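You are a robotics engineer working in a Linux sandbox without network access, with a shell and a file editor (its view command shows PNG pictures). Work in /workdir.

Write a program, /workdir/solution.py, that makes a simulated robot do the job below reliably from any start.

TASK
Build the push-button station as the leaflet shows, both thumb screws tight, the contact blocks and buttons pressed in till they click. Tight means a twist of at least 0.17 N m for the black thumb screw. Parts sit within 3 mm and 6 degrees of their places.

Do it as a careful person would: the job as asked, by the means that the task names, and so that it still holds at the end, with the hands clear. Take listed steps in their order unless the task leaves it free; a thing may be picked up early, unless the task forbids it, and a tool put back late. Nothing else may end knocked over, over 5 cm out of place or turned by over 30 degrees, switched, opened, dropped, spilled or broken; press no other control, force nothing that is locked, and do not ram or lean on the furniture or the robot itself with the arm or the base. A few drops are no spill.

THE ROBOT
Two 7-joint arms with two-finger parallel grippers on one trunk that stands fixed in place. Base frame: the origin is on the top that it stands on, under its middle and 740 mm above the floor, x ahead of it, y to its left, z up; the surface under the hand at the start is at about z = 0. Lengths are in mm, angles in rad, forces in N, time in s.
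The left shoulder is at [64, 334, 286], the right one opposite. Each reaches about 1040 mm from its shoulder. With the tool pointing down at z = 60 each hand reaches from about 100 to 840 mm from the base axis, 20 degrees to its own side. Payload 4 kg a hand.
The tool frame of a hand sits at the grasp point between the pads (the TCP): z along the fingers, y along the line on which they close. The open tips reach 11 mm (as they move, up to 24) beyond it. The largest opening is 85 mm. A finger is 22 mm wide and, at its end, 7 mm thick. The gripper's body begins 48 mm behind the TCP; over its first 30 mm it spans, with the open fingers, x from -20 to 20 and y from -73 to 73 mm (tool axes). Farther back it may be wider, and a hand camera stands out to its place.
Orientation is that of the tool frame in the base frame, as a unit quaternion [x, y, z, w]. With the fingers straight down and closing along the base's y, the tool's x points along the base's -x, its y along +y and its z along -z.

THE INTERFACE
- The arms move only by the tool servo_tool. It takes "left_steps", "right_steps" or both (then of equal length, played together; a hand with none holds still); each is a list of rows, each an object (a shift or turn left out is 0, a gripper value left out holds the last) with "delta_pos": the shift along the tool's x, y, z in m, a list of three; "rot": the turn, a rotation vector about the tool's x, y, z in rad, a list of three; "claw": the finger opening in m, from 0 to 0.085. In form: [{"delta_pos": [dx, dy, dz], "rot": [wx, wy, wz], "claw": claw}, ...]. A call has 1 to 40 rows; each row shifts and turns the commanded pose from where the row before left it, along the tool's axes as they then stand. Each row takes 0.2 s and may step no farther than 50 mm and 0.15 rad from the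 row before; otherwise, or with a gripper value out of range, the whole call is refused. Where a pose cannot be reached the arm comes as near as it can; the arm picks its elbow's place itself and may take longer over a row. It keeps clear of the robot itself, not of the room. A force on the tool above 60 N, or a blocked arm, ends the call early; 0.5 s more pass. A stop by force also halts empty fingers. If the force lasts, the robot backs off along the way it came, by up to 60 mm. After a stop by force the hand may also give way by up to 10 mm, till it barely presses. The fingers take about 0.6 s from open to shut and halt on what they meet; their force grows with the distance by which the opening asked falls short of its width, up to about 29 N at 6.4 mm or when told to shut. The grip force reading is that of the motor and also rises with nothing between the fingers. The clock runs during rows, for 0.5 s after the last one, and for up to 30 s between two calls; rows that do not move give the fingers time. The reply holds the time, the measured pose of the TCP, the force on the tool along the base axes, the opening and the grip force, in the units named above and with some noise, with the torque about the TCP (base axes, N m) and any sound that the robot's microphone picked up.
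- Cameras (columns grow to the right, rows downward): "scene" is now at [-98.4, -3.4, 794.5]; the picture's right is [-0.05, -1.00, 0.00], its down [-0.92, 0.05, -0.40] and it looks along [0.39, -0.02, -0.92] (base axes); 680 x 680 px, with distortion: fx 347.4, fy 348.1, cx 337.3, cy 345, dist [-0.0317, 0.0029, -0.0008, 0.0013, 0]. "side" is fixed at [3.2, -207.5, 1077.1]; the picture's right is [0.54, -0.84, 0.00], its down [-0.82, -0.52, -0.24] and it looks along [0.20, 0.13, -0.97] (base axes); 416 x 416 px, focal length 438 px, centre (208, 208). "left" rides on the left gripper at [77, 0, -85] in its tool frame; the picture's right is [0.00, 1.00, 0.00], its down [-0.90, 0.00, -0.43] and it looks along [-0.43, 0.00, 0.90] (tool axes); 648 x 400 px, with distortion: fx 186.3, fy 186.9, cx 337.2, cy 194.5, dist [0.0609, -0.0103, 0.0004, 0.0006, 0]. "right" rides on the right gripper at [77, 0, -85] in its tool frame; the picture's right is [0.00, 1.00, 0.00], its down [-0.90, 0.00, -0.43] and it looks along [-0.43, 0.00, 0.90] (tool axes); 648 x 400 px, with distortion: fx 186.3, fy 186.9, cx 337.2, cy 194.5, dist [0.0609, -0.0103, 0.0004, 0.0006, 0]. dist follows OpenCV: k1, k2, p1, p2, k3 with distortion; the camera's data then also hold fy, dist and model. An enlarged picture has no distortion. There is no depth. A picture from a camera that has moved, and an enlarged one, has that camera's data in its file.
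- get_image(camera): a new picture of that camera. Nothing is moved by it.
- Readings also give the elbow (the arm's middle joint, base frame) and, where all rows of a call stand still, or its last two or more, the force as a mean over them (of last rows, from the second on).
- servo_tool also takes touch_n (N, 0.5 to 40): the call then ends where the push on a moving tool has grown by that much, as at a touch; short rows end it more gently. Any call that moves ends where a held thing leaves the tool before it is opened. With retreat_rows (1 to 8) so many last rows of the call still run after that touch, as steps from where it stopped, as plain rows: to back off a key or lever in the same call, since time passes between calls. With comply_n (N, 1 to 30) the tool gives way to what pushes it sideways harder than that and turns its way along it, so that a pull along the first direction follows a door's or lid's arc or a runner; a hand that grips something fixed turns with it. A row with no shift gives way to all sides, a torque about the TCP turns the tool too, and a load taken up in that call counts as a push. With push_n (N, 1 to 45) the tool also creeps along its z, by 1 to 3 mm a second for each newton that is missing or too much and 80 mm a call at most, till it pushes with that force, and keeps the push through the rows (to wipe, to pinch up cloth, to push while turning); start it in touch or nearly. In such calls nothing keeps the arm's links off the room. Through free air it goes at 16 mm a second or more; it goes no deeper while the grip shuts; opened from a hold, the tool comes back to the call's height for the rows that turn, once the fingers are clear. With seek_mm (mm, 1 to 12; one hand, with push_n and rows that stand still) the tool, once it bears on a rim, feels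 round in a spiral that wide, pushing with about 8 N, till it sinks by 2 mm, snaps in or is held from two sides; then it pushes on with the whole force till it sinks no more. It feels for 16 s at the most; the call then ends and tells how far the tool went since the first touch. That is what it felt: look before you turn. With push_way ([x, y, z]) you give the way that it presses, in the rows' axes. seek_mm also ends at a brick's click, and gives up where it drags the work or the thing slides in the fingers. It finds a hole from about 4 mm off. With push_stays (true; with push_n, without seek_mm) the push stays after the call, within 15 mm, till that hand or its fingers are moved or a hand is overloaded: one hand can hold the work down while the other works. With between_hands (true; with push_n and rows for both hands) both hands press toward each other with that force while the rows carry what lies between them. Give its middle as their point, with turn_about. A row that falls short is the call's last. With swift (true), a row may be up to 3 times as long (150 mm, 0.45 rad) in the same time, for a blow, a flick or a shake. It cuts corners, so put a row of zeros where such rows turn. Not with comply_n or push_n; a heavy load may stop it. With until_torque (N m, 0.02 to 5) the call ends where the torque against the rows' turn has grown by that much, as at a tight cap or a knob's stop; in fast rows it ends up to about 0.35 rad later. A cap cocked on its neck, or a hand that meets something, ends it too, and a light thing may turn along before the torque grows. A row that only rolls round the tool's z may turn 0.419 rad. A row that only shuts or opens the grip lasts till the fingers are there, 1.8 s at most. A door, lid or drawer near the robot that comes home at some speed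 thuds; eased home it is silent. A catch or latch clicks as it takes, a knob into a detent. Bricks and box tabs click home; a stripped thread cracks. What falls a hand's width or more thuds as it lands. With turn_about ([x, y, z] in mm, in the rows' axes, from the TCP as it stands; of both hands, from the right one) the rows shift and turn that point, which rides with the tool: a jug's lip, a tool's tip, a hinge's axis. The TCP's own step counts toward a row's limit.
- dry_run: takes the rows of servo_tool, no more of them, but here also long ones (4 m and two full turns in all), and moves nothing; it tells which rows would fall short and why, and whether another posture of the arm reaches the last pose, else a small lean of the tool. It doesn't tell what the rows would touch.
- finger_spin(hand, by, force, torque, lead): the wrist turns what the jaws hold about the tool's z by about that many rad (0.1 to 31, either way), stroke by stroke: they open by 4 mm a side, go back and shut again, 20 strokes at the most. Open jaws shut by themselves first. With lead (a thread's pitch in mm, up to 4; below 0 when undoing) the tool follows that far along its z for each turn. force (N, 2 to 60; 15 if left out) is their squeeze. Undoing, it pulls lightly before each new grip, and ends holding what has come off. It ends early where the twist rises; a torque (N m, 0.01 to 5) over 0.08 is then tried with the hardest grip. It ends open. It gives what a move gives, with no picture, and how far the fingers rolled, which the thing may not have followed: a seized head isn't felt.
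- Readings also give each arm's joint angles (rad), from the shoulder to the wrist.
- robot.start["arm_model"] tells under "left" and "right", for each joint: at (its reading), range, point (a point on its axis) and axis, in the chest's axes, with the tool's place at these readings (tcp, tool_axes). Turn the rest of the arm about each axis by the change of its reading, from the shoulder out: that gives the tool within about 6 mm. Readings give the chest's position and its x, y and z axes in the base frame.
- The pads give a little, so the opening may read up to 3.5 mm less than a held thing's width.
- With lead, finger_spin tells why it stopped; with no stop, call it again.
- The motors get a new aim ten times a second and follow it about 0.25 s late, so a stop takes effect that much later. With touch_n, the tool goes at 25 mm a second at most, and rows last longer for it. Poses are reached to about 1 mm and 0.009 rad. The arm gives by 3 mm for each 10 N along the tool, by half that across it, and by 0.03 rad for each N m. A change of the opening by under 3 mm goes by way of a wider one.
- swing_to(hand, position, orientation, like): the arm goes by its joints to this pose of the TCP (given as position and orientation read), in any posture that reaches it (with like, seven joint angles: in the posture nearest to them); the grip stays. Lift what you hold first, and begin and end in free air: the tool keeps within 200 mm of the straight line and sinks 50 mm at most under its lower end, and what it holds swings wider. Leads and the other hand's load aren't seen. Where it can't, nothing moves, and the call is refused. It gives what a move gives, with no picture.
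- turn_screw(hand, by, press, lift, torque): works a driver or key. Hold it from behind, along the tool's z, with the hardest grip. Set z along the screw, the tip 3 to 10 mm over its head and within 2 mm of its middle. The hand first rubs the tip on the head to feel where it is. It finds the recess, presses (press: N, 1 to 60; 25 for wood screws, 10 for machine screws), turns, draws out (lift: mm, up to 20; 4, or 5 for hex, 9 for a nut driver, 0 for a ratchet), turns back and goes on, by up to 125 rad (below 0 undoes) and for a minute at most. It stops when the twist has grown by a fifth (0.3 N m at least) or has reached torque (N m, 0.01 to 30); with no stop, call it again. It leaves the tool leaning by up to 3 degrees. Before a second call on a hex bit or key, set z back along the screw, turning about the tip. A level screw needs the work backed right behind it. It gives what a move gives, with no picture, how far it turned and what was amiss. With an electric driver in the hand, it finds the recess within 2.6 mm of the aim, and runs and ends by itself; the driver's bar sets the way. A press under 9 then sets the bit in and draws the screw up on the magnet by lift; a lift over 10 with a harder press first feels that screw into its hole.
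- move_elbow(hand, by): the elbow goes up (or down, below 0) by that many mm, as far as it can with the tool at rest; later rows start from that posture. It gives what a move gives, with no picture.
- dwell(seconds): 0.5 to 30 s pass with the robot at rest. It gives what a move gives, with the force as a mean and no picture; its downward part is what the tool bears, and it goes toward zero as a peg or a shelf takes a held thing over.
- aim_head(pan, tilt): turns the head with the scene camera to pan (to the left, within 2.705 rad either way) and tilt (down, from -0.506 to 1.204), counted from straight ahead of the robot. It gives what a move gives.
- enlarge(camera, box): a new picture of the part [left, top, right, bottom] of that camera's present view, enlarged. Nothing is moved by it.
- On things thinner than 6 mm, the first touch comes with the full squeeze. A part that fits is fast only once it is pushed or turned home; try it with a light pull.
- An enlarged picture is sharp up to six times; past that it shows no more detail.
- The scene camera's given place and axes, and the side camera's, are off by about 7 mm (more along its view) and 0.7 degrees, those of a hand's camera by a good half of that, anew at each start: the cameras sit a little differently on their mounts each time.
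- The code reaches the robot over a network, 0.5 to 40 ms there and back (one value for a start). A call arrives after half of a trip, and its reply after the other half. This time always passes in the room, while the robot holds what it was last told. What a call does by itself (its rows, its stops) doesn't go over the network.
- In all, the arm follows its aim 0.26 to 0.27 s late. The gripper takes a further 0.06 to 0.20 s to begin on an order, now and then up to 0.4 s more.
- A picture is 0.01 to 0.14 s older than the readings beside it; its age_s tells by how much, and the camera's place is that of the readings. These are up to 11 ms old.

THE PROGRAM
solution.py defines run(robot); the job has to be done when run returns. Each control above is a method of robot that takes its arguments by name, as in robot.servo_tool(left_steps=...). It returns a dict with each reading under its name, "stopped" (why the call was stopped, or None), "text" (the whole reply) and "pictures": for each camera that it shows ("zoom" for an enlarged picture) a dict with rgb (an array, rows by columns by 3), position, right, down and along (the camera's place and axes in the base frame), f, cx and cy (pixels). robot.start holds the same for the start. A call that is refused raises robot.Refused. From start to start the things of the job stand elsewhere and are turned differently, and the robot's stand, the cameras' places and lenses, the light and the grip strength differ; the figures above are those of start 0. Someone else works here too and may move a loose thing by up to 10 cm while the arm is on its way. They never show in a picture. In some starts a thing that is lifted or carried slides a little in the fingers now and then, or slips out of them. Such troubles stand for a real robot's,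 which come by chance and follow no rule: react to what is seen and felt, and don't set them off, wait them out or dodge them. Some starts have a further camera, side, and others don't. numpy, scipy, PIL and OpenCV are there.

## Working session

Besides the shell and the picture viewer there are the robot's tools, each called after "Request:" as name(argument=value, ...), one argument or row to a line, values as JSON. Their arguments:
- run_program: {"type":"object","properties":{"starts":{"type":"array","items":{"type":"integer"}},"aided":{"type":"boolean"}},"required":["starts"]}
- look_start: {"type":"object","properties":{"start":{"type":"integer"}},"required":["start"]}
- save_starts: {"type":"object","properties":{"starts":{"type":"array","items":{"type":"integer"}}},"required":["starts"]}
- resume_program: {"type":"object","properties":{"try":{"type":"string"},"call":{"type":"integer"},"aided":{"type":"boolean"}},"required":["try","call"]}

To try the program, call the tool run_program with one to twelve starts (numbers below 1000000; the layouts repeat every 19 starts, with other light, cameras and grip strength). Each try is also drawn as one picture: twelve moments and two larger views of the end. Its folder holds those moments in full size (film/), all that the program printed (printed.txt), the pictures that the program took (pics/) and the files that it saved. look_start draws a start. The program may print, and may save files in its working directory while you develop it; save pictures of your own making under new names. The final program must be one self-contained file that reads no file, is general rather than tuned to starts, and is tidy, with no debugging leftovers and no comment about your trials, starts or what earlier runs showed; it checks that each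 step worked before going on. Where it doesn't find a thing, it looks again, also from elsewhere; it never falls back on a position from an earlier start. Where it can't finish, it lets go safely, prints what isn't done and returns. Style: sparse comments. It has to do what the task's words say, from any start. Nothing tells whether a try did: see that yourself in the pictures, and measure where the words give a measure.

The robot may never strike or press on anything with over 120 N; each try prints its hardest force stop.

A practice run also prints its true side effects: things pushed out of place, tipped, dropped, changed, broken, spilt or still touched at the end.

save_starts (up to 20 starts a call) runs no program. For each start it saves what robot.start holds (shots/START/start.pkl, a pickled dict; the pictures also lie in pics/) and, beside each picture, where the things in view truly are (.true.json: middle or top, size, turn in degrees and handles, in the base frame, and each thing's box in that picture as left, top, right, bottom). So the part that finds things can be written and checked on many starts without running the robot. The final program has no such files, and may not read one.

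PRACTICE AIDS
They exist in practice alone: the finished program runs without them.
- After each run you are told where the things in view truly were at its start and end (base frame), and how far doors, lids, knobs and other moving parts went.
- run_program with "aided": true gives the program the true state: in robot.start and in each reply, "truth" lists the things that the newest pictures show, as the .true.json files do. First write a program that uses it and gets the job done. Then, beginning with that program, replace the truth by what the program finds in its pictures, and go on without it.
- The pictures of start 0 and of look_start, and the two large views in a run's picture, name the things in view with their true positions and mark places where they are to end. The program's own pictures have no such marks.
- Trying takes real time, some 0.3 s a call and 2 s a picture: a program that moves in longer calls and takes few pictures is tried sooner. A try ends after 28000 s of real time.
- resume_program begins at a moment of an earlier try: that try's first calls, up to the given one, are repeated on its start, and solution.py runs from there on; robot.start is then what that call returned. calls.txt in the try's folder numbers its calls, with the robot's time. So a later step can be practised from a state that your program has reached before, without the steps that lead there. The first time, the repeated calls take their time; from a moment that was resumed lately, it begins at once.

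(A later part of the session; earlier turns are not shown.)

```bash
cd /workdir && cat src/42_plans.py
```

```text
# ---------------------------------------------------------------- planning

# Where parts are pinched: middle, turn of the closing line, width, how far the tips pass the middle, demerit.
BEZEL = [((0, 0, 25.6), 0, 30, 3.5, 0), ((0, 0, 25.6), 0, 30, -1, 0.3), ((0, 0, 11), 0, 22, 6, 0.3), ((0, 0, 11), 0, 22, 2.5, 0.6)]
PINCHES = {
    "block": [((0, 0, 22), 90, 21.9, 5, 0), ((0, 0, 22), 90, 21.9, 1.5, 0.5), ((0, 0, 18), 0, 33.9, 5, 0.3),
              ((0, 0, 18), 0, 33.9, 1, 0.6)],
    "cover": [((x, 0, 8), 0, 57.8, 2.8, abs(x) / 40) for x in (0, -22, 22, -44, 44, -64, 64, -82, 82)],
    "screw": [((0, 0, 26), 0, 22.5, 5, 0), ((0, 0, 26), 0, 22.5, 2.5, 0.5)],
    "plate": [*(((x, 17.5, 7.5), 0, 11.8, 1.5, abs(x) / 20) for x in (0, -9, 9)),
              ((0, 14, 6), 90, 35.8, 3, 0.8), ((0, 3, 4), 90, 35.8, 1.5, 1.2), ((0, -9, 4), 90, 35.8, 1.5, 1.5),
              ((0, -13, 2.5), 90, 35.8, 1, 1.6), ((0, 0, 3), 0, 46.8, 1.5, 1.6)],
    "button": BEZEL, "red button": [((0, 0, 41), 0, 34.8, 6, 0), *BEZEL]}
# How far a hand may lean while it puts a part in its place, and the tilts at which it may lay a part aside.
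LEANS = {"block": 16, "cover": 16, "screw": 61, "plate": 16, "button": 46}
LIES = {"block": (0, 90, -90, 180, -180), "cover": (0, 180, -180), "screw": (66, -66, 180, -180), "plate": (0, 180, -180),
        "button": (0, 82, -82, 180, -180)}
STEEPEST = np.radians(66)
HOVER = 80.0

# A hand's way to the pose T: the pose from which it closes in, the posture there, and the opening.
Reach = namedtuple("Reach", "cost hand T hover joints opening")
# What follows the grasp, its purpose, is "fit", "pass" (to the other hand) or "aside". A "drag" has a move instead of a grasp.
Plan = namedtuple("Plan", "cost thing grasp reach purpose move", defaults=[None])
Exchange = namedtuple("Exchange", "cost giver taker grasp")


def cheapest(options):
    return min((option for option in options if option), key=lambda option: option.cost, default=None)


def lean_of(T):
    return np.pi - tilt_of(T)


def spins(shape):
    count = shape.symmetry or 24
    return [turn(z=2 * np.pi * i / count) for i in range(count)]


class Grasp:
    """A hand's pose T in a part's frame: from above, turned by yaw and leaning about its closing line."""

    def __init__(self, shape, yaw, lean, middle, width, depth, demerit):
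        self.shape, self.yaw, self.lean, self.width, self.demerit = shape, yaw, lean, width, demerit
        self.T = shift(*middle) @ turn(z=yaw) @ turn(y=lean) @ DOWN @ shift(z=depth - tip_length(width))

    @cached_property
    def fits(self):
        return box_distances(hand_boxes(round(self.width + 2)), apply(inv(self.T), self.shape.hull).T).min() > 0.3


@cache
def grasps(kind):
    """On flat parts, a leaning hand stays back so that the fingers' corners go no deeper."""
    shape, sort = SHAPES[kind], kind.split()[-1]
    leans = np.radians([*range(-180, 180, 15), -7.5, 7.5, -22.5, 22.5])
    return [Grasp(shape, np.radians(yaw + spin), lean, middle, width,
                  depth - (sort in ("plate", "cover") and abs(np.sin(lean)) < 0.55) * 11 * abs(np.tan(lean)), demerit)
            for middle, yaw, width, depth, demerit in PINCHES.get(kind) or PINCHES[sort]
            for spin in range(0, 360, 180 if shape.symmetry else 15) for lean in leans
            if width > 20 or abs(lean) < 0.2]


def cramped(gap, ample):
    return ample ** 0.5 * max(0, 1 - gap / ample) ** 2


def good_enough(options):
    """The first option that costs next to nothing, else the cheapest."""
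    best = None
    for option in options:
        best = cheapest([best, option])
        if best and best.cost < 0.1:
            break
    return best


class Planner:
    """Plans for the room as it stands now; the part to be moved, and any that are ignored, are no obstacles."""

    def __init__(self, body, thing=None, ignored=()):
        self.body, self.room, self.thing = body, body.room, thing
        self.cloud, self.known = self.room.cloud([thing, *ignored]), {}

    def remembered(self, function, T, *arguments):
        key = (function.__name__, np.round(T[:3] * [50, 50, 50, 1]).astype(int).tobytes(), *arguments)
            self.known[key] = function(T, *arguments)

    def clearance(self, T, width, placing):
        """The cost of the tightness round a hand that takes or leaves a part at T, and the best opening; or None."""
        least, ample = (0.2, 2.5) if placing else (1.0, 6)
        gaps = np.array(self.room.hand_room(self.cloud, T, width))
        for way in (T @ shift(z=-HOVER), shift(z=30) @ T, shift(z=70) @ T):
            if gaps[0] < least or gaps[1] < 3:
                return None
            gaps = np.minimum(gaps, self.room.hand_room(self.cloud, way, width + 4))
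        options = []
        for spare in (12, 8, 4) if placing else (22, 14, 9, 6):
            fingers, body = np.minimum(gaps, self.room.hand_room(self.cloud, T, width + spare))
            if fingers >= least and body >= 3:
                options.append((cramped(min(fingers, spare / 2), ample) + cramped(body, 14), width + spare))
                if fingers >= min(spare / 2, ample):
                    break
        return min(options, default=None)

    def reach(self, T, hand, width, placing=False):
        room = self.remembered(self.clearance, T, width, placing)
        if not room or self.room.bars(hand, T):
            return None
        back, above = T @ shift(z=-HOVER), shift(z=max(65, 135 - T[2, 3]) if placing else 70) @ T
        poses = [above, T, back] if placing else [back, T, above]
        found = self.body.posture(self.cloud, hand, poses, 6)
        return found and Reach(room[0] + found[0], hand, T, poses[0], found[1][0], room[1])

    def berth(self, hand, grasp, grip, goal):
        """The best way for a hand to bring the part to its goal."""
        if lean_of(goal @ inv(grip)) > np.radians(LEANS[self.thing.sort] + 4):
            return None
        poses = sorted((goal @ spin @ inv(grip) for spin in spins(self.thing.shape)),
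                       key=lambda T: -np.trace(T[:3, :3].T @ self.body.aim[hand][:3, :3]))
        return good_enough(self.remembered(self.reach, T, hand, grasp.width, True) for T in poses)

    @cached_property
    def skylines(self):
        """For the table and for the boards: what rises over them, seen from above."""
        points = self.cloud.points[self.cloud.points[:, 2] < 200]
        return {level: cKDTree(points[points[:, 2] > level + 2, :2]) for level in (0, BOARD_TOP)}

    def margin(self, T):
        """How much free table or board would surround the part at T."""
        points = apply(T, self.thing.shape.hull[::5])
        return self.skylines[BOARD_TOP if points[:, 2].min() > BOARD_TOP / 2 else 0].query(points[:, :2])[0].min()

    @cached_property
    def spots(self):
        """Free places on the table and the boards, the best first."""
        grid = lifted(np.array(list(product(range(150, 561, 25), range(-425, 426, 25)))), 0.0)
        radius = min(self.thing.shape.radius, 40)
        for board in (thing for thing in self.room.things if thing.sort == "board"):
            inside = (board.shape.corners[:, :2].max(0) - np.abs(apply(inv(board.T), grid)[:, :2])).min(1)
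            grid[inside > 0, 2] = np.where(inside[inside > 0] > radius + 15, BOARD_TOP, np.nan)
        grid = grid[(grid[:, 2] >= 0) & (self.room.on_table(grid) > 100)]
        free = np.where(grid[:, 2] > 0, *(self.skylines[level].query(grid[:, :2])[0] for level in (BOARD_TOP, 0)))
        merit = np.minimum(free, self.thing.shape.radius + 85) - np.linalg.norm(grid - [320, 0, 0], axis=1) / 12
        merit[(free < radius + 25) | (np.linalg.norm((grid - self.thing.middle)[:, :2], axis=1) < 50)] = -np.inf
        found = []
        while len(found) < 10 and np.isfinite(merit.max()):
            found.append(grid[merit.argmax()])
            merit[np.linalg.norm(grid - found[-1], axis=1) < 70] = -np.inf
        return found

    def lies(self, grasp):
        """The tilts at which a part in this grasp can be laid down, the most upright first."""
        return [lie for lie in np.radians(LIES[self.thing.sort]) if abs(lie + grasp.lean) < STEEPEST]

    def siding(self, hand, grasp, grip):
        """The best way for a hand to lay the part aside, as upright as it can."""
        shape = self.thing.shape
        for lie in self.lies(grasp):
            rest = turn(y=lie) @ turn(z=-grasp.yaw) @ shift(*-shape.middle)
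            rest[2, 3] -= apply(rest, shape.corners)[:, 2].min()
            places = (shift(*spot) @ turn(z=heading) @ rest for spot in self.spots for heading in np.arange(8) * np.pi / 4)
            reaches = (self.remembered(self.reach, T @ inv(grip), hand, grasp.width, True) for T in places if self.margin(T) > 15)
            best = good_enough(islice(filter(None, reaches), 10))
            if best:
                return best._replace(cost=best.cost + 4 * (abs(lie) - abs(self.lies(grasp)[0])))

    def vacant(self, reach, grasp, grip):
        """Whether the place at which a part was to be laid aside is still free."""
        return self.clearance(reach.T, grasp.width, True) and self.margin(reach.T @ grip) > 8

    def takers(self, grasp, grip):
        """Grasps from the part's top that keep clear of the hand which holds it, the best first."""
        giver, options = apply(inv(grip), hand_points(round(grasp.width + 8))), []
        for taker in grasps(self.thing.kind):
            if abs(taker.lean) < 0.3 and taker.fits:
                boxes = hand_boxes(round(taker.width + 12))
                gap = min(box_distances(boxes, apply(inv(taker.T @ shift(z=z)), giver).T).min() for z in (0, -20))
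                if gap > 5:
                    options.append((taker.demerit + 3 * abs(taker.lean) + cramped(gap, 20) / 2, taker))
        return sorted(options, key=lambda option: option[0])[:6]

    def exchange(self, hand, grasp, grip):
        """The best way to pass the part to the other hand in mid-air, with the two hands facing each other."""
        def meeting(demerit, taker, spot, roll):
            across = unit(inv(grip)[:3, 2] - taker.T[:3, 2]) * (1 if hand == "right" else -1)
            ahead = unit(np.cross(across, taker.T[:3, 0]))
            part = shift(*spot) @ turn(y=roll) @ inv(pose(self.thing.shape.middle, np.c_[ahead, across, np.cross(ahead, across)]))
            if self.cloud.distances(apply(part, self.thing.shape.hull[::7]), 40).min() < 30:
                return None
            reaches = []
            for who, T in ((hand, part @ inv(grip)), (other(hand), part @ taker.T)):
                poses = [T, T @ shift(z=-HOVER)][::1 if who == hand else -1]
                found = (min(min(self.room.hand_room(self.cloud, stop, 85)) for stop in poses) > 20
                         and not self.room.bars(who, T) and self.body.posture(self.cloud, who, poses))
                if not found:
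                    return None
                reaches.append(Reach(found[0], who, T, poses[0], found[1][0], taker.width + 12))
            return Exchange(demerit + sum(reach.cost for reach in reaches) + (spot[2] - 170) / 100, *reaches, taker)

        spots = [(x, y, z) for z in (170, 220, 280) for x, y in ((380, 0), (330, 0), (380, 80), (380, -80))]
        options = (meeting(*taker, spot, roll) for taker in self.takers(grasp, grip) for spot in spots for roll in np.arange(8) * np.pi / 4)
        return cheapest(islice(filter(None, options), 8))

    def plan(self, purpose, goal=None):
        """The best way to take the part for this purpose."""
        def effort(grasp):
            T = self.thing.T @ grasp.T
            if lean_of(T) > STEEPEST or abs(T[2, 1]) > 0.55:
                return np.inf
            if purpose == "fit":
                onward = 2.5 * abs(grasp.lean) + 0.6 * (grasp.lean != 0) if abs(np.degrees(grasp.lean)) < LEANS[self.thing.sort] else np.inf
            elif purpose == "pass":
                onward = 4 + 2.5 * (np.pi - abs(grasp.lean)) if abs(grasp.lean) > 1.5 else np.inf
            else:
                onward = min((4 * abs(lie) + (lie + grasp.lean) ** 2 for lie in self.lies(grasp)), default=np.inf)
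            slant = 1.5 * lean_of(T) ** 2 + abs(T[2, 1]) * (self.thing.shape.symmetry == 0)
            return grasp.demerit + slant + onward

        def detour(hand, grasp):
            length, angle = apart(self.body.aim[hand], self.thing.T @ grasp.T @ shift(z=-HOVER))
            return 0.4 * min(1, length / 60 + angle / 0.5) + angle / 20 + length / 2000

        sequel = {"fit": partial(self.berth, goal=goal), "pass": self.exchange, "aside": self.siding}[purpose]
        options = [(base + detour(hand, grasp), hand, grasp) for grasp in grasps(self.thing.kind)
                   if (base := effort(grasp)) < np.inf for hand in HANDS]
        best, limit = None, np.inf
        for base, hand, grasp in sorted(options, key=lambda option: option[0]):
            if base > limit:
                break
            T = self.thing.T @ grasp.T
            room = self.remembered(self.clearance, T, grasp.width, False) if grasp.fits else None
            reach = room and base + room[0] < (best.cost if best else np.inf) and self.reach(T, hand, grasp.width)
            if not reach or best and base + reach.cost > best.cost:
                continue
            onward = sequel(hand, grasp, inv(grasp.T))
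            if onward:
                best = cheapest([best, Plan(base + reach.cost + onward.cost, self.thing, grasp, reach, purpose)])
                limit = min(limit, base + 1.5, base + reach.cost + min(onward.cost, 0.9) - 0.1)
        return best

    def drag(self):
        """The best way to pull the part, with the fingertips on its top, to where it can be grasped."""
        thing, middle = self.thing, shift(*self.thing.middle)
        skin, top = apply(thing.T, thing.shape.hull[::3]), thing.corners[:, 2].max()
        walls = cKDTree(self.cloud.points[self.cloud.points[:, 2] > skin[:, 2].min() + 7])
        steep = [grasp for grasp in grasps(thing.kind) if lean_of(thing.T @ grasp.T) < 0.3 and grasp.fits]
        steep = steep[::1 + len(steep) // 16]

        def rubbing(move):
            return np.isfinite(walls.query(apply(move, skin), distance_upper_bound=2.5)[0]).sum()

        options, now = [], rubbing(np.eye(4))
        for length, way, angle in product((12, 25, 45), circle(1, sides=16), (0, 0.4, -0.4, 0.8, -0.8, 1.2, -1.2)):
            stops = [shift(*way * length * part) @ middle @ turn(z=angle * part) @ inv(middle) for part in (1, 0.75, 0.5, 0.25)]
            if all(rubbing(stop) <= now + 3 for stop in stops):
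                options.append((length / 80 + abs(angle) / 2 + rubbing(stops[0]) / 10, way, stops))
        best = None
        for cost, way, stops in sorted(options, key=lambda option: option[0]):
            if best and cost > best.cost:
                break
            rooms = [self.clearance(stops[0] @ thing.T @ grasp.T, grasp.width, False) for grasp in steep]
            cost += min((room[0] for room in rooms if room), default=np.inf)
            for ahead, yaw in product((0, 6), np.arange(12) * np.pi / 6) if cost < (best.cost if best else np.inf) else ():
                T = shift(*thing.middle[:2] + ahead * way, top - 2 + tip_length(0)) @ turn(z=yaw) @ DOWN
                if all(min(self.room.hand_room(self.cloud, stop @ T, 0)) > 2 for stop in (np.eye(4), *stops)):
                    reach = cheapest(self.remembered(self.reach, T, hand, 0, True) for hand in HANDS)
                    best = cheapest([best, reach and Plan(cost + reach.cost / 2 + ahead / 20, thing, None, reach, "drag", stops[0])])
        return best

    def lookout(self, spot, hands=HANDS, distance=120.0, heading=None):
        """A pose from which a hand's camera has the spot in sight; with a heading, turned about that way."""
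        options = []
        for lean, aside in ((0, (0, 0)), (0, (0, 80)), (0, (0, -80)), (-0.5, (0, 0)), (0.5, (0, 0)), (0, (-90, 0))):
            for yaw in np.arange(12) * np.pi / 6:
                T = shift(*spot) @ turn(z=yaw) @ turn(y=lean) @ DOWN @ shift(*aside, -distance)
                sight = np.linspace(apply(T, [77, 0, -85]), spot + [0, 0, 60], 12)[:-3]
                if min(self.room.hand_room(self.cloud, T, 85)) < 20 or self.cloud.distances(sight, 40).min() < 25:
                    continue
                askew = 0 if heading is None else 1 - np.cos(yaw - heading)
                for hand in hands:
                    found = not self.room.bars(hand, T) and self.body.posture(self.cloud, hand, [T])
                    options.append(found and Reach(found[0] + 2 * askew, hand, T, T, found[1][0], 85))
            if any(options):
                return cheapest(options)

    def sweep(self, T, width):
        """The least room round a hand that rolls through a whole turn at T."""
        return min(min(self.room.hand_room(self.cloud, T @ turn(z=angle), width)) for angle in np.arange(16) * np.pi / 8)

    def overhead(self, top, width):
        """The best way to bring a hand with this opening straight down on the part, with its tips at this height."""
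        poses = [levelled(self.thing.T) @ turn(z=yaw) @ shift(z=top + tip_length(width)) @ DOWN for yaw in np.arange(12) * np.pi / 6]
        return cheapest(self.reach(T, hand, width, True) for T in poses for hand in HANDS)


def plan_for(body, parts, goal):
    """How to get on with one of these parts. Whatever lies loose in the station or on it comes first."""
    for stray in sorted(body.room.strays(), key=lambda thing: thing not in parts):
        planner = Planner(body, stray)
        plan = plan_among(body, [stray], goal) if stray in parts else planner.plan("aside") or planner.drag()
        if plan:
            return plan
    return plan_among(body, parts, goal)


def plan_among(body, parts, goal):
    """Take one of the parts to the goal, else turn it, else clear a neighbour away, else drag it."""
    plan = cheapest(Planner(body, part).plan("fit", goal) for part in parts)
    if not plan and parts[0].sort in ("cover", "plate"):
        plan = Planner(body, parts[0]).plan("pass")
    if not plan or plan.cost > 3 and plan.purpose == "fit":
        aside = cheapest(Planner(body, part).plan("aside") for part in parts if not (plan and part.shifted))
        plan = cheapest([plan, aside and aside._replace(cost=aside.cost + 2.2)])
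    if plan:
        return plan
    for part in parts:
        neighbours = [thing for thing in body.room.things if thing.loose and thing is not part
                      and np.linalg.norm(thing.middle - part.middle) < thing.shape.radius + part.shape.radius + 70]
        for neighbour in sorted(neighbours, key=lambda thing: np.linalg.norm(thing.middle - part.middle)):
            planner = Planner(body, part, [neighbour])
            plan = (planner.plan("fit", goal) or planner.plan("aside")) and Planner(body, neighbour).plan("aside")
            if plan:
                return plan
    return cheapest(Planner(body, part).drag() for part in parts)
```

```bash
cd /workdir && cat src/50_job.py
```

```text
# ---------------------------------------------------------------- the job

PLACES = ("left", "middle", "right")
PITCH = 0.8
# The twist asked for in each go at a screw, in N m: less in the last ones, should the fingers keep slipping.
TWISTS = (0.26,) * 6 + (0.22, 0.22, 0.2, 0.2)
TRIES = 14
# Spots from which to look for a part that the head's camera doesn't show: behind the shoulders first.
HAUNTS = [(190, 430), (190, -430), (400, 400), (400, -400), (450, 0), (180, 0), (320, 200), (320, -200), (320, 620), (560, 350), (560, -350)]


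class Slot:
    """A part's place in the station. Above it, the part meets its opening at the height rim and is in it below entry."""

    def __init__(self, kind, place, position, rim, entry, force):
        self.kind, self.sort, self.name = kind, kind.split()[-1], f"{place} {kind}".strip()
        self.T, self.rim, self.entry, self.force = shift(*position), rim, entry, force
        self.part, self.done, self.tries = None, False, 0


def leaflet_steps():
    top = BOX_TOP - COVER_LIP + COVER_TOP
    buttons = [Slot(f"{colour} button", place, (x, SEAT_Y, top + PLATE_TOP - STEM), STEM, 12, 20)
               for colour, place, x in zip(COLOURS, PLACES, SEATS)]
    return [*(Slot(f"{colour} block", place, (x, SEAT_Y, BOX_FLOOR), 5.5, 4, 20)
              for colour, place, x in zip(("green", "red", "green"), PLACES, SEATS)),
            Slot("cover", "", (0, 0, BOX_TOP - COVER_LIP), COVER_LIP, 1.5, 8),
            *(Slot("screw", place, (x, 0, 48.6), top - 48.6, 4, 4) for place, x in (("left", -SCREW_X), ("right", SCREW_X))),
            *(Slot(f"{colour} plate", place, (x, SEAT_Y - PLATE_HOLE, top), 2.0, 1.2, 4)
              for colour, place, x in zip(COLOURS, PLACES, SEATS)),
            buttons[0], buttons[2], buttons[1]]


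class Job:
    def __init__(self, robot):
        self.body = Body(robot)
        self.room, self.eyes, self.slots = self.body.room, Eyes(self.body), leaflet_steps()
        self.ready = False

    def goal(self, slot):
        covers = [] if slot.sort in ("block", "cover") else self.eyes.fitted("cover")
        return (covers[0].T @ shift(z=COVER_LIP - BOX_TOP) if covers else self.eyes.box.T) @ slot.T

    def height(self, hand, slot):
        """How far the held part is above its place."""
        return self.body.carried(hand).T[2, 3] - slot.T[2, 3]

    # Getting ready

    def prepare(self):
        body, eyes = self.body, self.eyes
        for hand in HANDS:
            if np.abs(body.joints(hand) - body.parked(hand)).max() > 0.3:
                body.glide(hand, shift(-40, 0, max(400 - body.aim[hand][2, 3], 20)) @ body.aim[hand])
        for hand in HANDS:
            body.swing(hand, body.parked(hand))
        body.note(body.robot.aim_head(pan=0.0, tilt=1.17))
        eyes.box.T = eyes.furnish().T
        for hand in HANDS:
            views = []
            for i, (x, y, distance) in enumerate(((-60, 0, 150), (0, 40, 110), (60, 0, 150), (0, -40, 110))):
                self.look_at(apply(eyes.box.T, [x, y, BOX_TOP]), [hand], distance, yaw_of(eyes.box.T) + i * np.pi / 2)
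                views.append(eyes.view(hand, eyes.box.corners, 25))
            eyes.calibrate(hand, views)
        self.stand_clear()
        eyes.calibrate_scene()
        eyes.furnish()
        self.hunt(list(PARTS), 2)
        self.ready = True

    def look_at(self, spot, *options):
        for _ in range(4):
            reach = Planner(self.body).lookout(spot, *options)
            if reach and self.body.bring(reach):
                self.body.rest(reach.hand)
                return reach.hand
        raise Trouble("there is no room to look")

    def stand_clear(self):
        for hand in HANDS:
            self.body.park(hand)

    def hunt(self, kinds, haunts=len(HAUNTS)):
        """Look over the table, and with the hands' cameras in its corners while any of these kinds is missing."""
        self.stand_clear()
        self.eyes.survey()
        for kind in set(kinds) & set(self.eyes.missing()) if self.ready else ():
            self.eyes.search_station(self.look_at(apply(self.eyes.box.T, [0, 0, BOX_TOP]), HANDS, 130), kind)
        for x, y in HAUNTS[:haunts]:
            if set(kinds) & set(self.eyes.missing()) and Planner(self.body).lookout(np.array([x, y, 0.0]), HANDS, 190):
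                self.eyes.scan(self.look_at(np.array([x, y, 0.0]), HANDS, 190), np.array([x, y, 0.0]), 170)

    # Taking and leaving

    def approach(self, slot):
        """Bring a hand over a part, and look and plan by turns till the plan stands."""
        body, studied = self.body, None
        for _ in range(14):
            if not self.eyes.loose(slot.kind):
                self.hunt([slot.kind])
            parts = self.eyes.loose(slot.kind)
            if not parts:
                raise Trouble(f"no {slot.kind} can be found")
            plan = plan_for(body, parts, self.goal(slot))
            if plan and plan.thing is studied:
                length, angle = apart(body.aim[plan.reach.hand], plan.reach.hover)
                if length < 25 and angle < 0.3:
                    if body.can_reach(plan.reach):
                        return plan
                    continue
            if plan:
                if not body.bring(plan.reach):
                    continue
                body.open(plan.reach.hand, max(plan.reach.opening, 60) if self.roomy(plan.reach) else plan.reach.opening)
                hand, studied = plan.reach.hand, plan.thing
            elif studied in parts:
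                break
            else:
                hand, studied = self.look_at(parts[0].middle), parts[0]
            self.eyes.study(hand, studied)
        self.room.barred.clear()
        raise Trouble(f"there is no way to take the {slot.kind}")

    def roomy(self, reach):
        return min(self.room.hand_room(self.room.cloud(), reach.hover, 60)) > 8

    def take(self, plan):
        body, hand, thing, grasp = self.body, plan.reach.hand, plan.thing, plan.grasp
        body.glide(hand, plan.reach.hover)
        if abs(body.width(hand) - plan.reach.opening) > 1:
            body.open(hand, plan.reach.opening)
        body.glide(hand, plan.reach.T @ shift(z=-42))
        if not self.eyes.confirm(hand, thing):
            raise Trouble(f"the {thing.kind} doesn't lie as it did")
        T = thing.T @ grasp.T
        self.grip(hand, thing, grasp, plan.reach.opening)
        body.glide(hand, shift(z=12) @ T, step=4)
        body.glide(hand, shift(z=70) @ T)
        self.inspect_grip(hand)

    def grip(self, hand, thing, grasp, opening):
        body, T = self.body, thing.T @ grasp.T
        body.glide(hand, T @ shift(z=-38))
        body.trim(hand, T @ shift(z=-38), 0.8)
        if body.glide(hand, T @ shift(z=-1), touch=4) and apart(body.tool(hand), T)[0] > 3.5:
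            raise Trouble(f"the fingers met something before the {thing.kind}")
        body.trim(hand, T, 0.45)
        body.open(hand, 0)
        if not -4 < body.width(hand) - grasp.width < 2.5:
            body.open(hand, opening)
            raise Trouble(f"the fingers missed the {thing.kind}")
        # The shutting fingers centre the part and square it up.
        grip = inv(body.tool(hand)) @ thing.T
        pinch = apply(grip @ grasp.T, [0, 0, tip_length(grasp.width) - 4])
        closing = (grip @ grasp.T)[:3, 1]
        grip = shift(pinch[0], 0, pinch[2]) @ turn(*np.cross(closing, [0, 1, 0])) @ shift(*-pinch) @ grip
        body.load[hand], thing.held = Load(thing, grasp, grip), True

    def drag(self, plan):
        body, hand, T = self.body, plan.reach.hand, plan.reach.T
        body.glide(hand, plan.reach.hover)
        body.open(hand, 0)
        body.glide(hand, shift(z=25) @ T)
        body.trim(hand, shift(z=25) @ T, 0.8)
        if body.glide(hand, shift(z=-6) @ T, touch=3):
            body.press(hand, 6)
            body.push(hand, 6, 30, plan.move)
            body.ease(hand)
            plan.thing.T = plan.move @ plan.thing.T
        self.back_off(hand)
        self.eyes.station(hand)
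        self.eyes.study(hand, plan.thing)

    def hand_over(self, hand):
        """Pass an upturned part to the other hand; return the hand that then holds it."""
        body, taker = self.body, other(hand)
        for _ in range(5):
            thing, grasp, grip = body.load[hand]
            exchange = Planner(body, thing).exchange(hand, grasp, grip)
            if not exchange:
                break
            if not body.bring(exchange.giver):
                continue
            body.open(taker, exchange.taker.opening)
            body.carried(hand).held = False
            try:
                arrived = body.bring(exchange.taker, alone=False)
            finally:
                thing.held = True
            if arrived and body.can_reach(exchange.taker, 0):
                self.inspect_grip(hand)
                try:
                    self.grip(taker, body.carried(hand), exchange.grasp, exchange.taker.opening)
                except Trouble:
                    self.back_off(taker)
                    raise
                body.open(hand, grasp.width + 8)
                body.load[hand] = None
                self.back_off(hand)
                self.inspect_grip(taker)
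                return taker
        raise Trouble(f"there is no way to turn the {thing.kind} over")

    def holds(self, hand):
        load = self.body.load[hand]
        return bool(load) and self.body.width(hand) > 0.3 * load.grasp.width

    def inspect_grip(self, hand):
        if not self.holds(hand):
            raise Trouble(f"the {self.body.load[hand].thing.kind} has left the fingers")
        if not self.eyes.in_hand(hand):
            raise Trouble(f"the {self.body.load[hand].thing.kind} sits strangely in the fingers")

    def let_go(self, hand, opening):
        body = self.body
        body.ease(hand)
        thing = body.carried(hand)
        body.open(hand, opening)
        body.load[hand], thing.held = None, False
        self.back_off(hand)

    def back_off(self, hand):
        start = self.body.aim[hand]
        self.body.glide(hand, start @ shift(z=-15), step=5)
        self.body.glide(hand, start @ shift(z=-HOVER))

    def lay_aside(self, hand):
        body = self.body
        for _ in range(6):
            thing, grasp, grip = body.load[hand]
            reach = Planner(body, thing).siding(hand, grasp, grip)
            if not reach:
                break
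            if not body.bring(reach):
                continue
            body.rest(hand)
            body.carried(hand)
            self.eyes.scan(hand, reach.T[:3, 3], 125)
            if Planner(body, thing).vacant(reach, grasp, grip) and body.can_reach(reach):
                body.glide(hand, shift(z=15) @ reach.T)
                body.glide(hand, shift(z=-6) @ reach.T, step=2, touch=2)
                self.let_go(hand, reach.opening)
                thing.shifted = True
                return self.eyes.study(hand, thing)
        raise Trouble(f"there is no place to put the {thing.kind} down")

    # Fitting

    def deliver(self, hand, slot):
        """Put the held part in its place. Say whether it is there; if not, it is still held."""
        body, clear = self.body, (62 if slot.sort in ("block", "cover") else 80) - slot.T[2, 3]
        for _ in range(5):
            thing, grasp, grip = body.load[hand]
            planner, goal = Planner(body, thing), self.goal(slot)
            reach = planner.berth(hand, grasp, grip, goal) or planner.berth(hand, grasp, grip, goal := shift(z=1.5) @ goal)
            if not reach:
                return False
            spin = inv(goal) @ reach.T @ grip

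            def above(height):
                return shift(z=height) @ self.goal(slot) @ spin @ inv(body.load[hand].grip)

            if not (body.bring(reach) and body.can_reach(reach)):
                continue
            body.glide(hand, above(clear))
            self.inspect_grip(hand)
            self.sight(hand, slot)
            if apart(above(0), reach.T)[0] > 3.5 or apart(above(0), reach.T)[1] > 0.1:
                body.glide(hand, shift(z=30) @ body.aim[hand])
                continue
            body.glide(hand, above(clear))
            if self.lower(hand, slot, above):
                slot.part, thing.fitted = thing, True
                self.finish(hand, slot, reach)
                return True
            body.ease(hand)
            body.glide(hand, shift(z=8) @ body.aim[hand], step=3)
            body.glide(hand, reach.hover)
            self.inspect_grip(hand)
        return False

    def sight(self, hand, slot):
        """See exactly where a part's place is. The cover hides too much for a close view."""
        if not (slot.sort != "cover" and self.eyes.station(hand, self.goal(slot)[:3, 3]) or self.eyes.station(hand)):
            raise Trouble("the box doesn't stand as it did")

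    def lower(self, hand, slot, above):
        """Feel the held part into its opening; say whether it went in."""
        def entered():
            return "snap" in body.sounds or self.height(hand, slot) < slot.entry

        body = self.body
        body.sounds = ""
        body.trim(hand, body.aim[hand], 0.8)
        if body.glide(hand, above(slot.rim + 3), touch=4) and self.height(hand, slot) > slot.rim + 4.5:
            return False
        body.trim(hand, above(slot.rim + 3))
        body.press(hand, min(slot.force, 8), 7 + int(slot.rim / 2))
        if not entered() and slot.sort == "block":
            body.push(hand, 15, 5)
        if not entered():
            body.push(hand, max(slot.force, 8), 10, seek_mm=3)
        if not self.holds(hand):
            raise Trouble(f"the {slot.kind} has left the fingers")
        return entered()

    def finish(self, hand, slot, reach):
        """With the part in its place and still held: fasten it if this grasp will do, let go, and look."""
        body, thing = self.body, slot.part
        if slot.sort in ("block", "button"):
            if "snap" not in body.sounds:
                body.press(hand, slot.force)
            slot.done = "snap" in body.sounds
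        elif slot.sort == "screw":
            if lean_of(body.aim[hand]) < 0.06 and Planner(body, thing).sweep(body.aim[hand], 36) > 5:
                body.load[hand], thing.held, thing.T = None, False, self.goal(slot)
                self.tighten(hand, slot)
        else:
            slot.done = True
        if body.load[hand]:
            self.let_go(hand, reach.opening)
        else:
            self.back_off(hand)
        self.eyes.station(hand, without=thing)
        self.check(hand, slot)

    def tighten(self, hand, slot):
        """Turn the screw till the twist has been reached twice, setting the hand back on its axis between the goes."""
        body, turned, stops = self.body, 0, 0
        for torque in TWISTS:
            stopped = body.note(body.robot.finger_spin(hand=hand, by=12.0, force=20.0, torque=torque, lead=PITCH))
            body.aim[hand], turned = body.tool(hand), turned + body.reply["fingers rolled"]
            stops += "torque asked" in (stopped or "")
            if stops == 2:
                slot.done = True
                return
            tips = max(21 - turned * PITCH / (2 * np.pi), 17.5)
            T = levelled(body.tool(hand) @ DOWN) @ DOWN
            T[:3, 3] = apply(self.goal(slot), [0, 0, tips + tip_length(22.5)])
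            body.glide(hand, T, step=2)
            body.trim(hand, T, 0.5)

    def check(self, hand, slot):
        """Look whether the part sits in its place; if not, it counts as loose again."""
        thing, goal = slot.part, self.goal(slot)
        if slot.sort == "screw":
            thing.T = goal @ shift(z=-4.6 * slot.done)
        T = self.eyes.seat(hand, thing)
        if T is not None:
            thing.T, off = T, inv(goal) @ T
            if slot.sort in ("block", "button", "screw") or np.linalg.norm(off[:3, 3]) < 1.6 and tilt_of(off) < 0.045:
                return
        slot.part, slot.done, thing.fitted = None, False, False

    def fasten(self, slot):
        """Press a part home with the fingertips, or take a screw from straight above and tighten it."""
        body, thing, screw = self.body, slot.part, slot.sort == "screw"
        top = 21.5 if screw else thing.shape.corners[:, 2].max()
        planner = Planner(body, thing)
        reach = planner.overhead(top, 22.5 if screw else 0)
        if not reach:
            raise Trouble(f"the {slot.name} can't be reached from above")
        hand, offset = reach.hand, inv(self.goal(slot)) @ reach.T
        offset[:2, 3] = 0
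        if not (body.bring(reach) and body.can_reach(reach)):
            return
        body.open(hand, 40 if screw else 0)
        self.sight(hand, slot)
        T = self.goal(slot) @ offset
        body.glide(hand, shift(z=25) @ T)
        body.glide(hand, shift(z=0 if screw else 4) @ T, touch=4)
        body.trim(hand, body.aim[hand])
        if screw:
            self.tighten(hand, slot)
        else:
            body.sounds = ""
            for force in (12, 25, 38):
                if "snap" not in body.sounds:
                    body.press(hand, force)
            slot.done = "snap" in body.sounds
            body.ease(hand)
            thing.T = shift(z=body.tool(hand)[2, 3] - T[2, 3]) @ thing.T
        self.back_off(hand)
        self.eyes.station(hand)
        self.check(hand, slot)

    # Putting things right

    def free_hands(self):
        body = self.body
        for hand in HANDS:
            body.rest(hand)
            body.ease(hand)
            body.aim[hand], load = body.tool(hand), body.load[hand]
            if load and load.thing.fitted:
                self.let_go(hand, body.width(hand) + 6)
            elif load and self.holds(hand):
                body.glide(hand, shift(z=max(0, 135 - body.aim[hand][2, 3])) @ body.aim[hand], step=10)
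                self.lay_aside(hand)
            else:
                if load:
                    self.room.things.remove(load.thing)
                    body.load[hand] = None
                if body.aim[hand][2, 3] < 120:
                    self.back_off(hand)

    def review(self):
        """See that the box stands where it did, and that the parts which only lie in their places are still there."""
        for again in (False, True):
            if again:
                self.stand_clear()
                self.eyes.find_station()
            hand = self.look_at(apply(self.eyes.box.T, [0, 0, BOX_TOP]), HANDS, 110)
            if self.eyes.station(hand):
                break
        held = {slot.kind.replace("button", "plate").replace("screw", "cover")
                for slot in self.slots if slot.part and slot.sort in ("button", "screw")}
        for slot in self.slots:
            if slot.part and (not slot.done or slot.sort in ("cover", "plate") and slot.kind not in held):
                self.check(hand, slot)

    def recover(self):
        self.free_hands()
        if self.ready:
            self.hunt([])
            self.review()

    def put_down(self):
        """As a last resort, lower what is held till it rests on something, and let go."""
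        for hand in HANDS:
            if self.holds(hand):
                self.body.glide(hand, shift(z=-self.body.carried(hand).corners[:, 2].min() - 3) @ self.body.aim[hand], touch=2)
                self.let_go(hand, self.body.width(hand) + 10)

    def attempt(self, step, *arguments):
        try:
            step(*arguments)
        except Exception as trouble:
            print(f"Trouble: {trouble}")
            return False
        return True

    def advance(self, slot):
        if not self.ready:
            return self.prepare()
        if slot.part:
            return self.fasten(slot)
        plan = self.approach(slot)
        if plan.purpose == "drag":
            return self.drag(plan)
        self.take(plan)
        hand = self.hand_over(plan.reach.hand) if plan.purpose == "pass" else plan.reach.hand
        if plan.purpose == "aside" or not self.deliver(hand, slot):
            self.lay_aside(hand)

    def undone(self):
        return [slot for slot in self.slots if not slot.done]

    def work(self):
        while self.undone() and self.undone()[0].tries < TRIES and not any(self.body.load.values()):
            slot = self.undone()[0]
            slot.tries += 1
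            if not self.attempt(self.advance, slot) and not self.attempt(self.recover):
                self.attempt(self.put_down)
                self.attempt(self.recover)
        self.attempt(self.put_down)
        self.attempt(self.stand_clear)


def run(robot):
    job = Job(robot)
    job.work()
    print("Not done: " + ", ".join(slot.name for slot in job.undone()) if job.undone() else "The station is built.")
```

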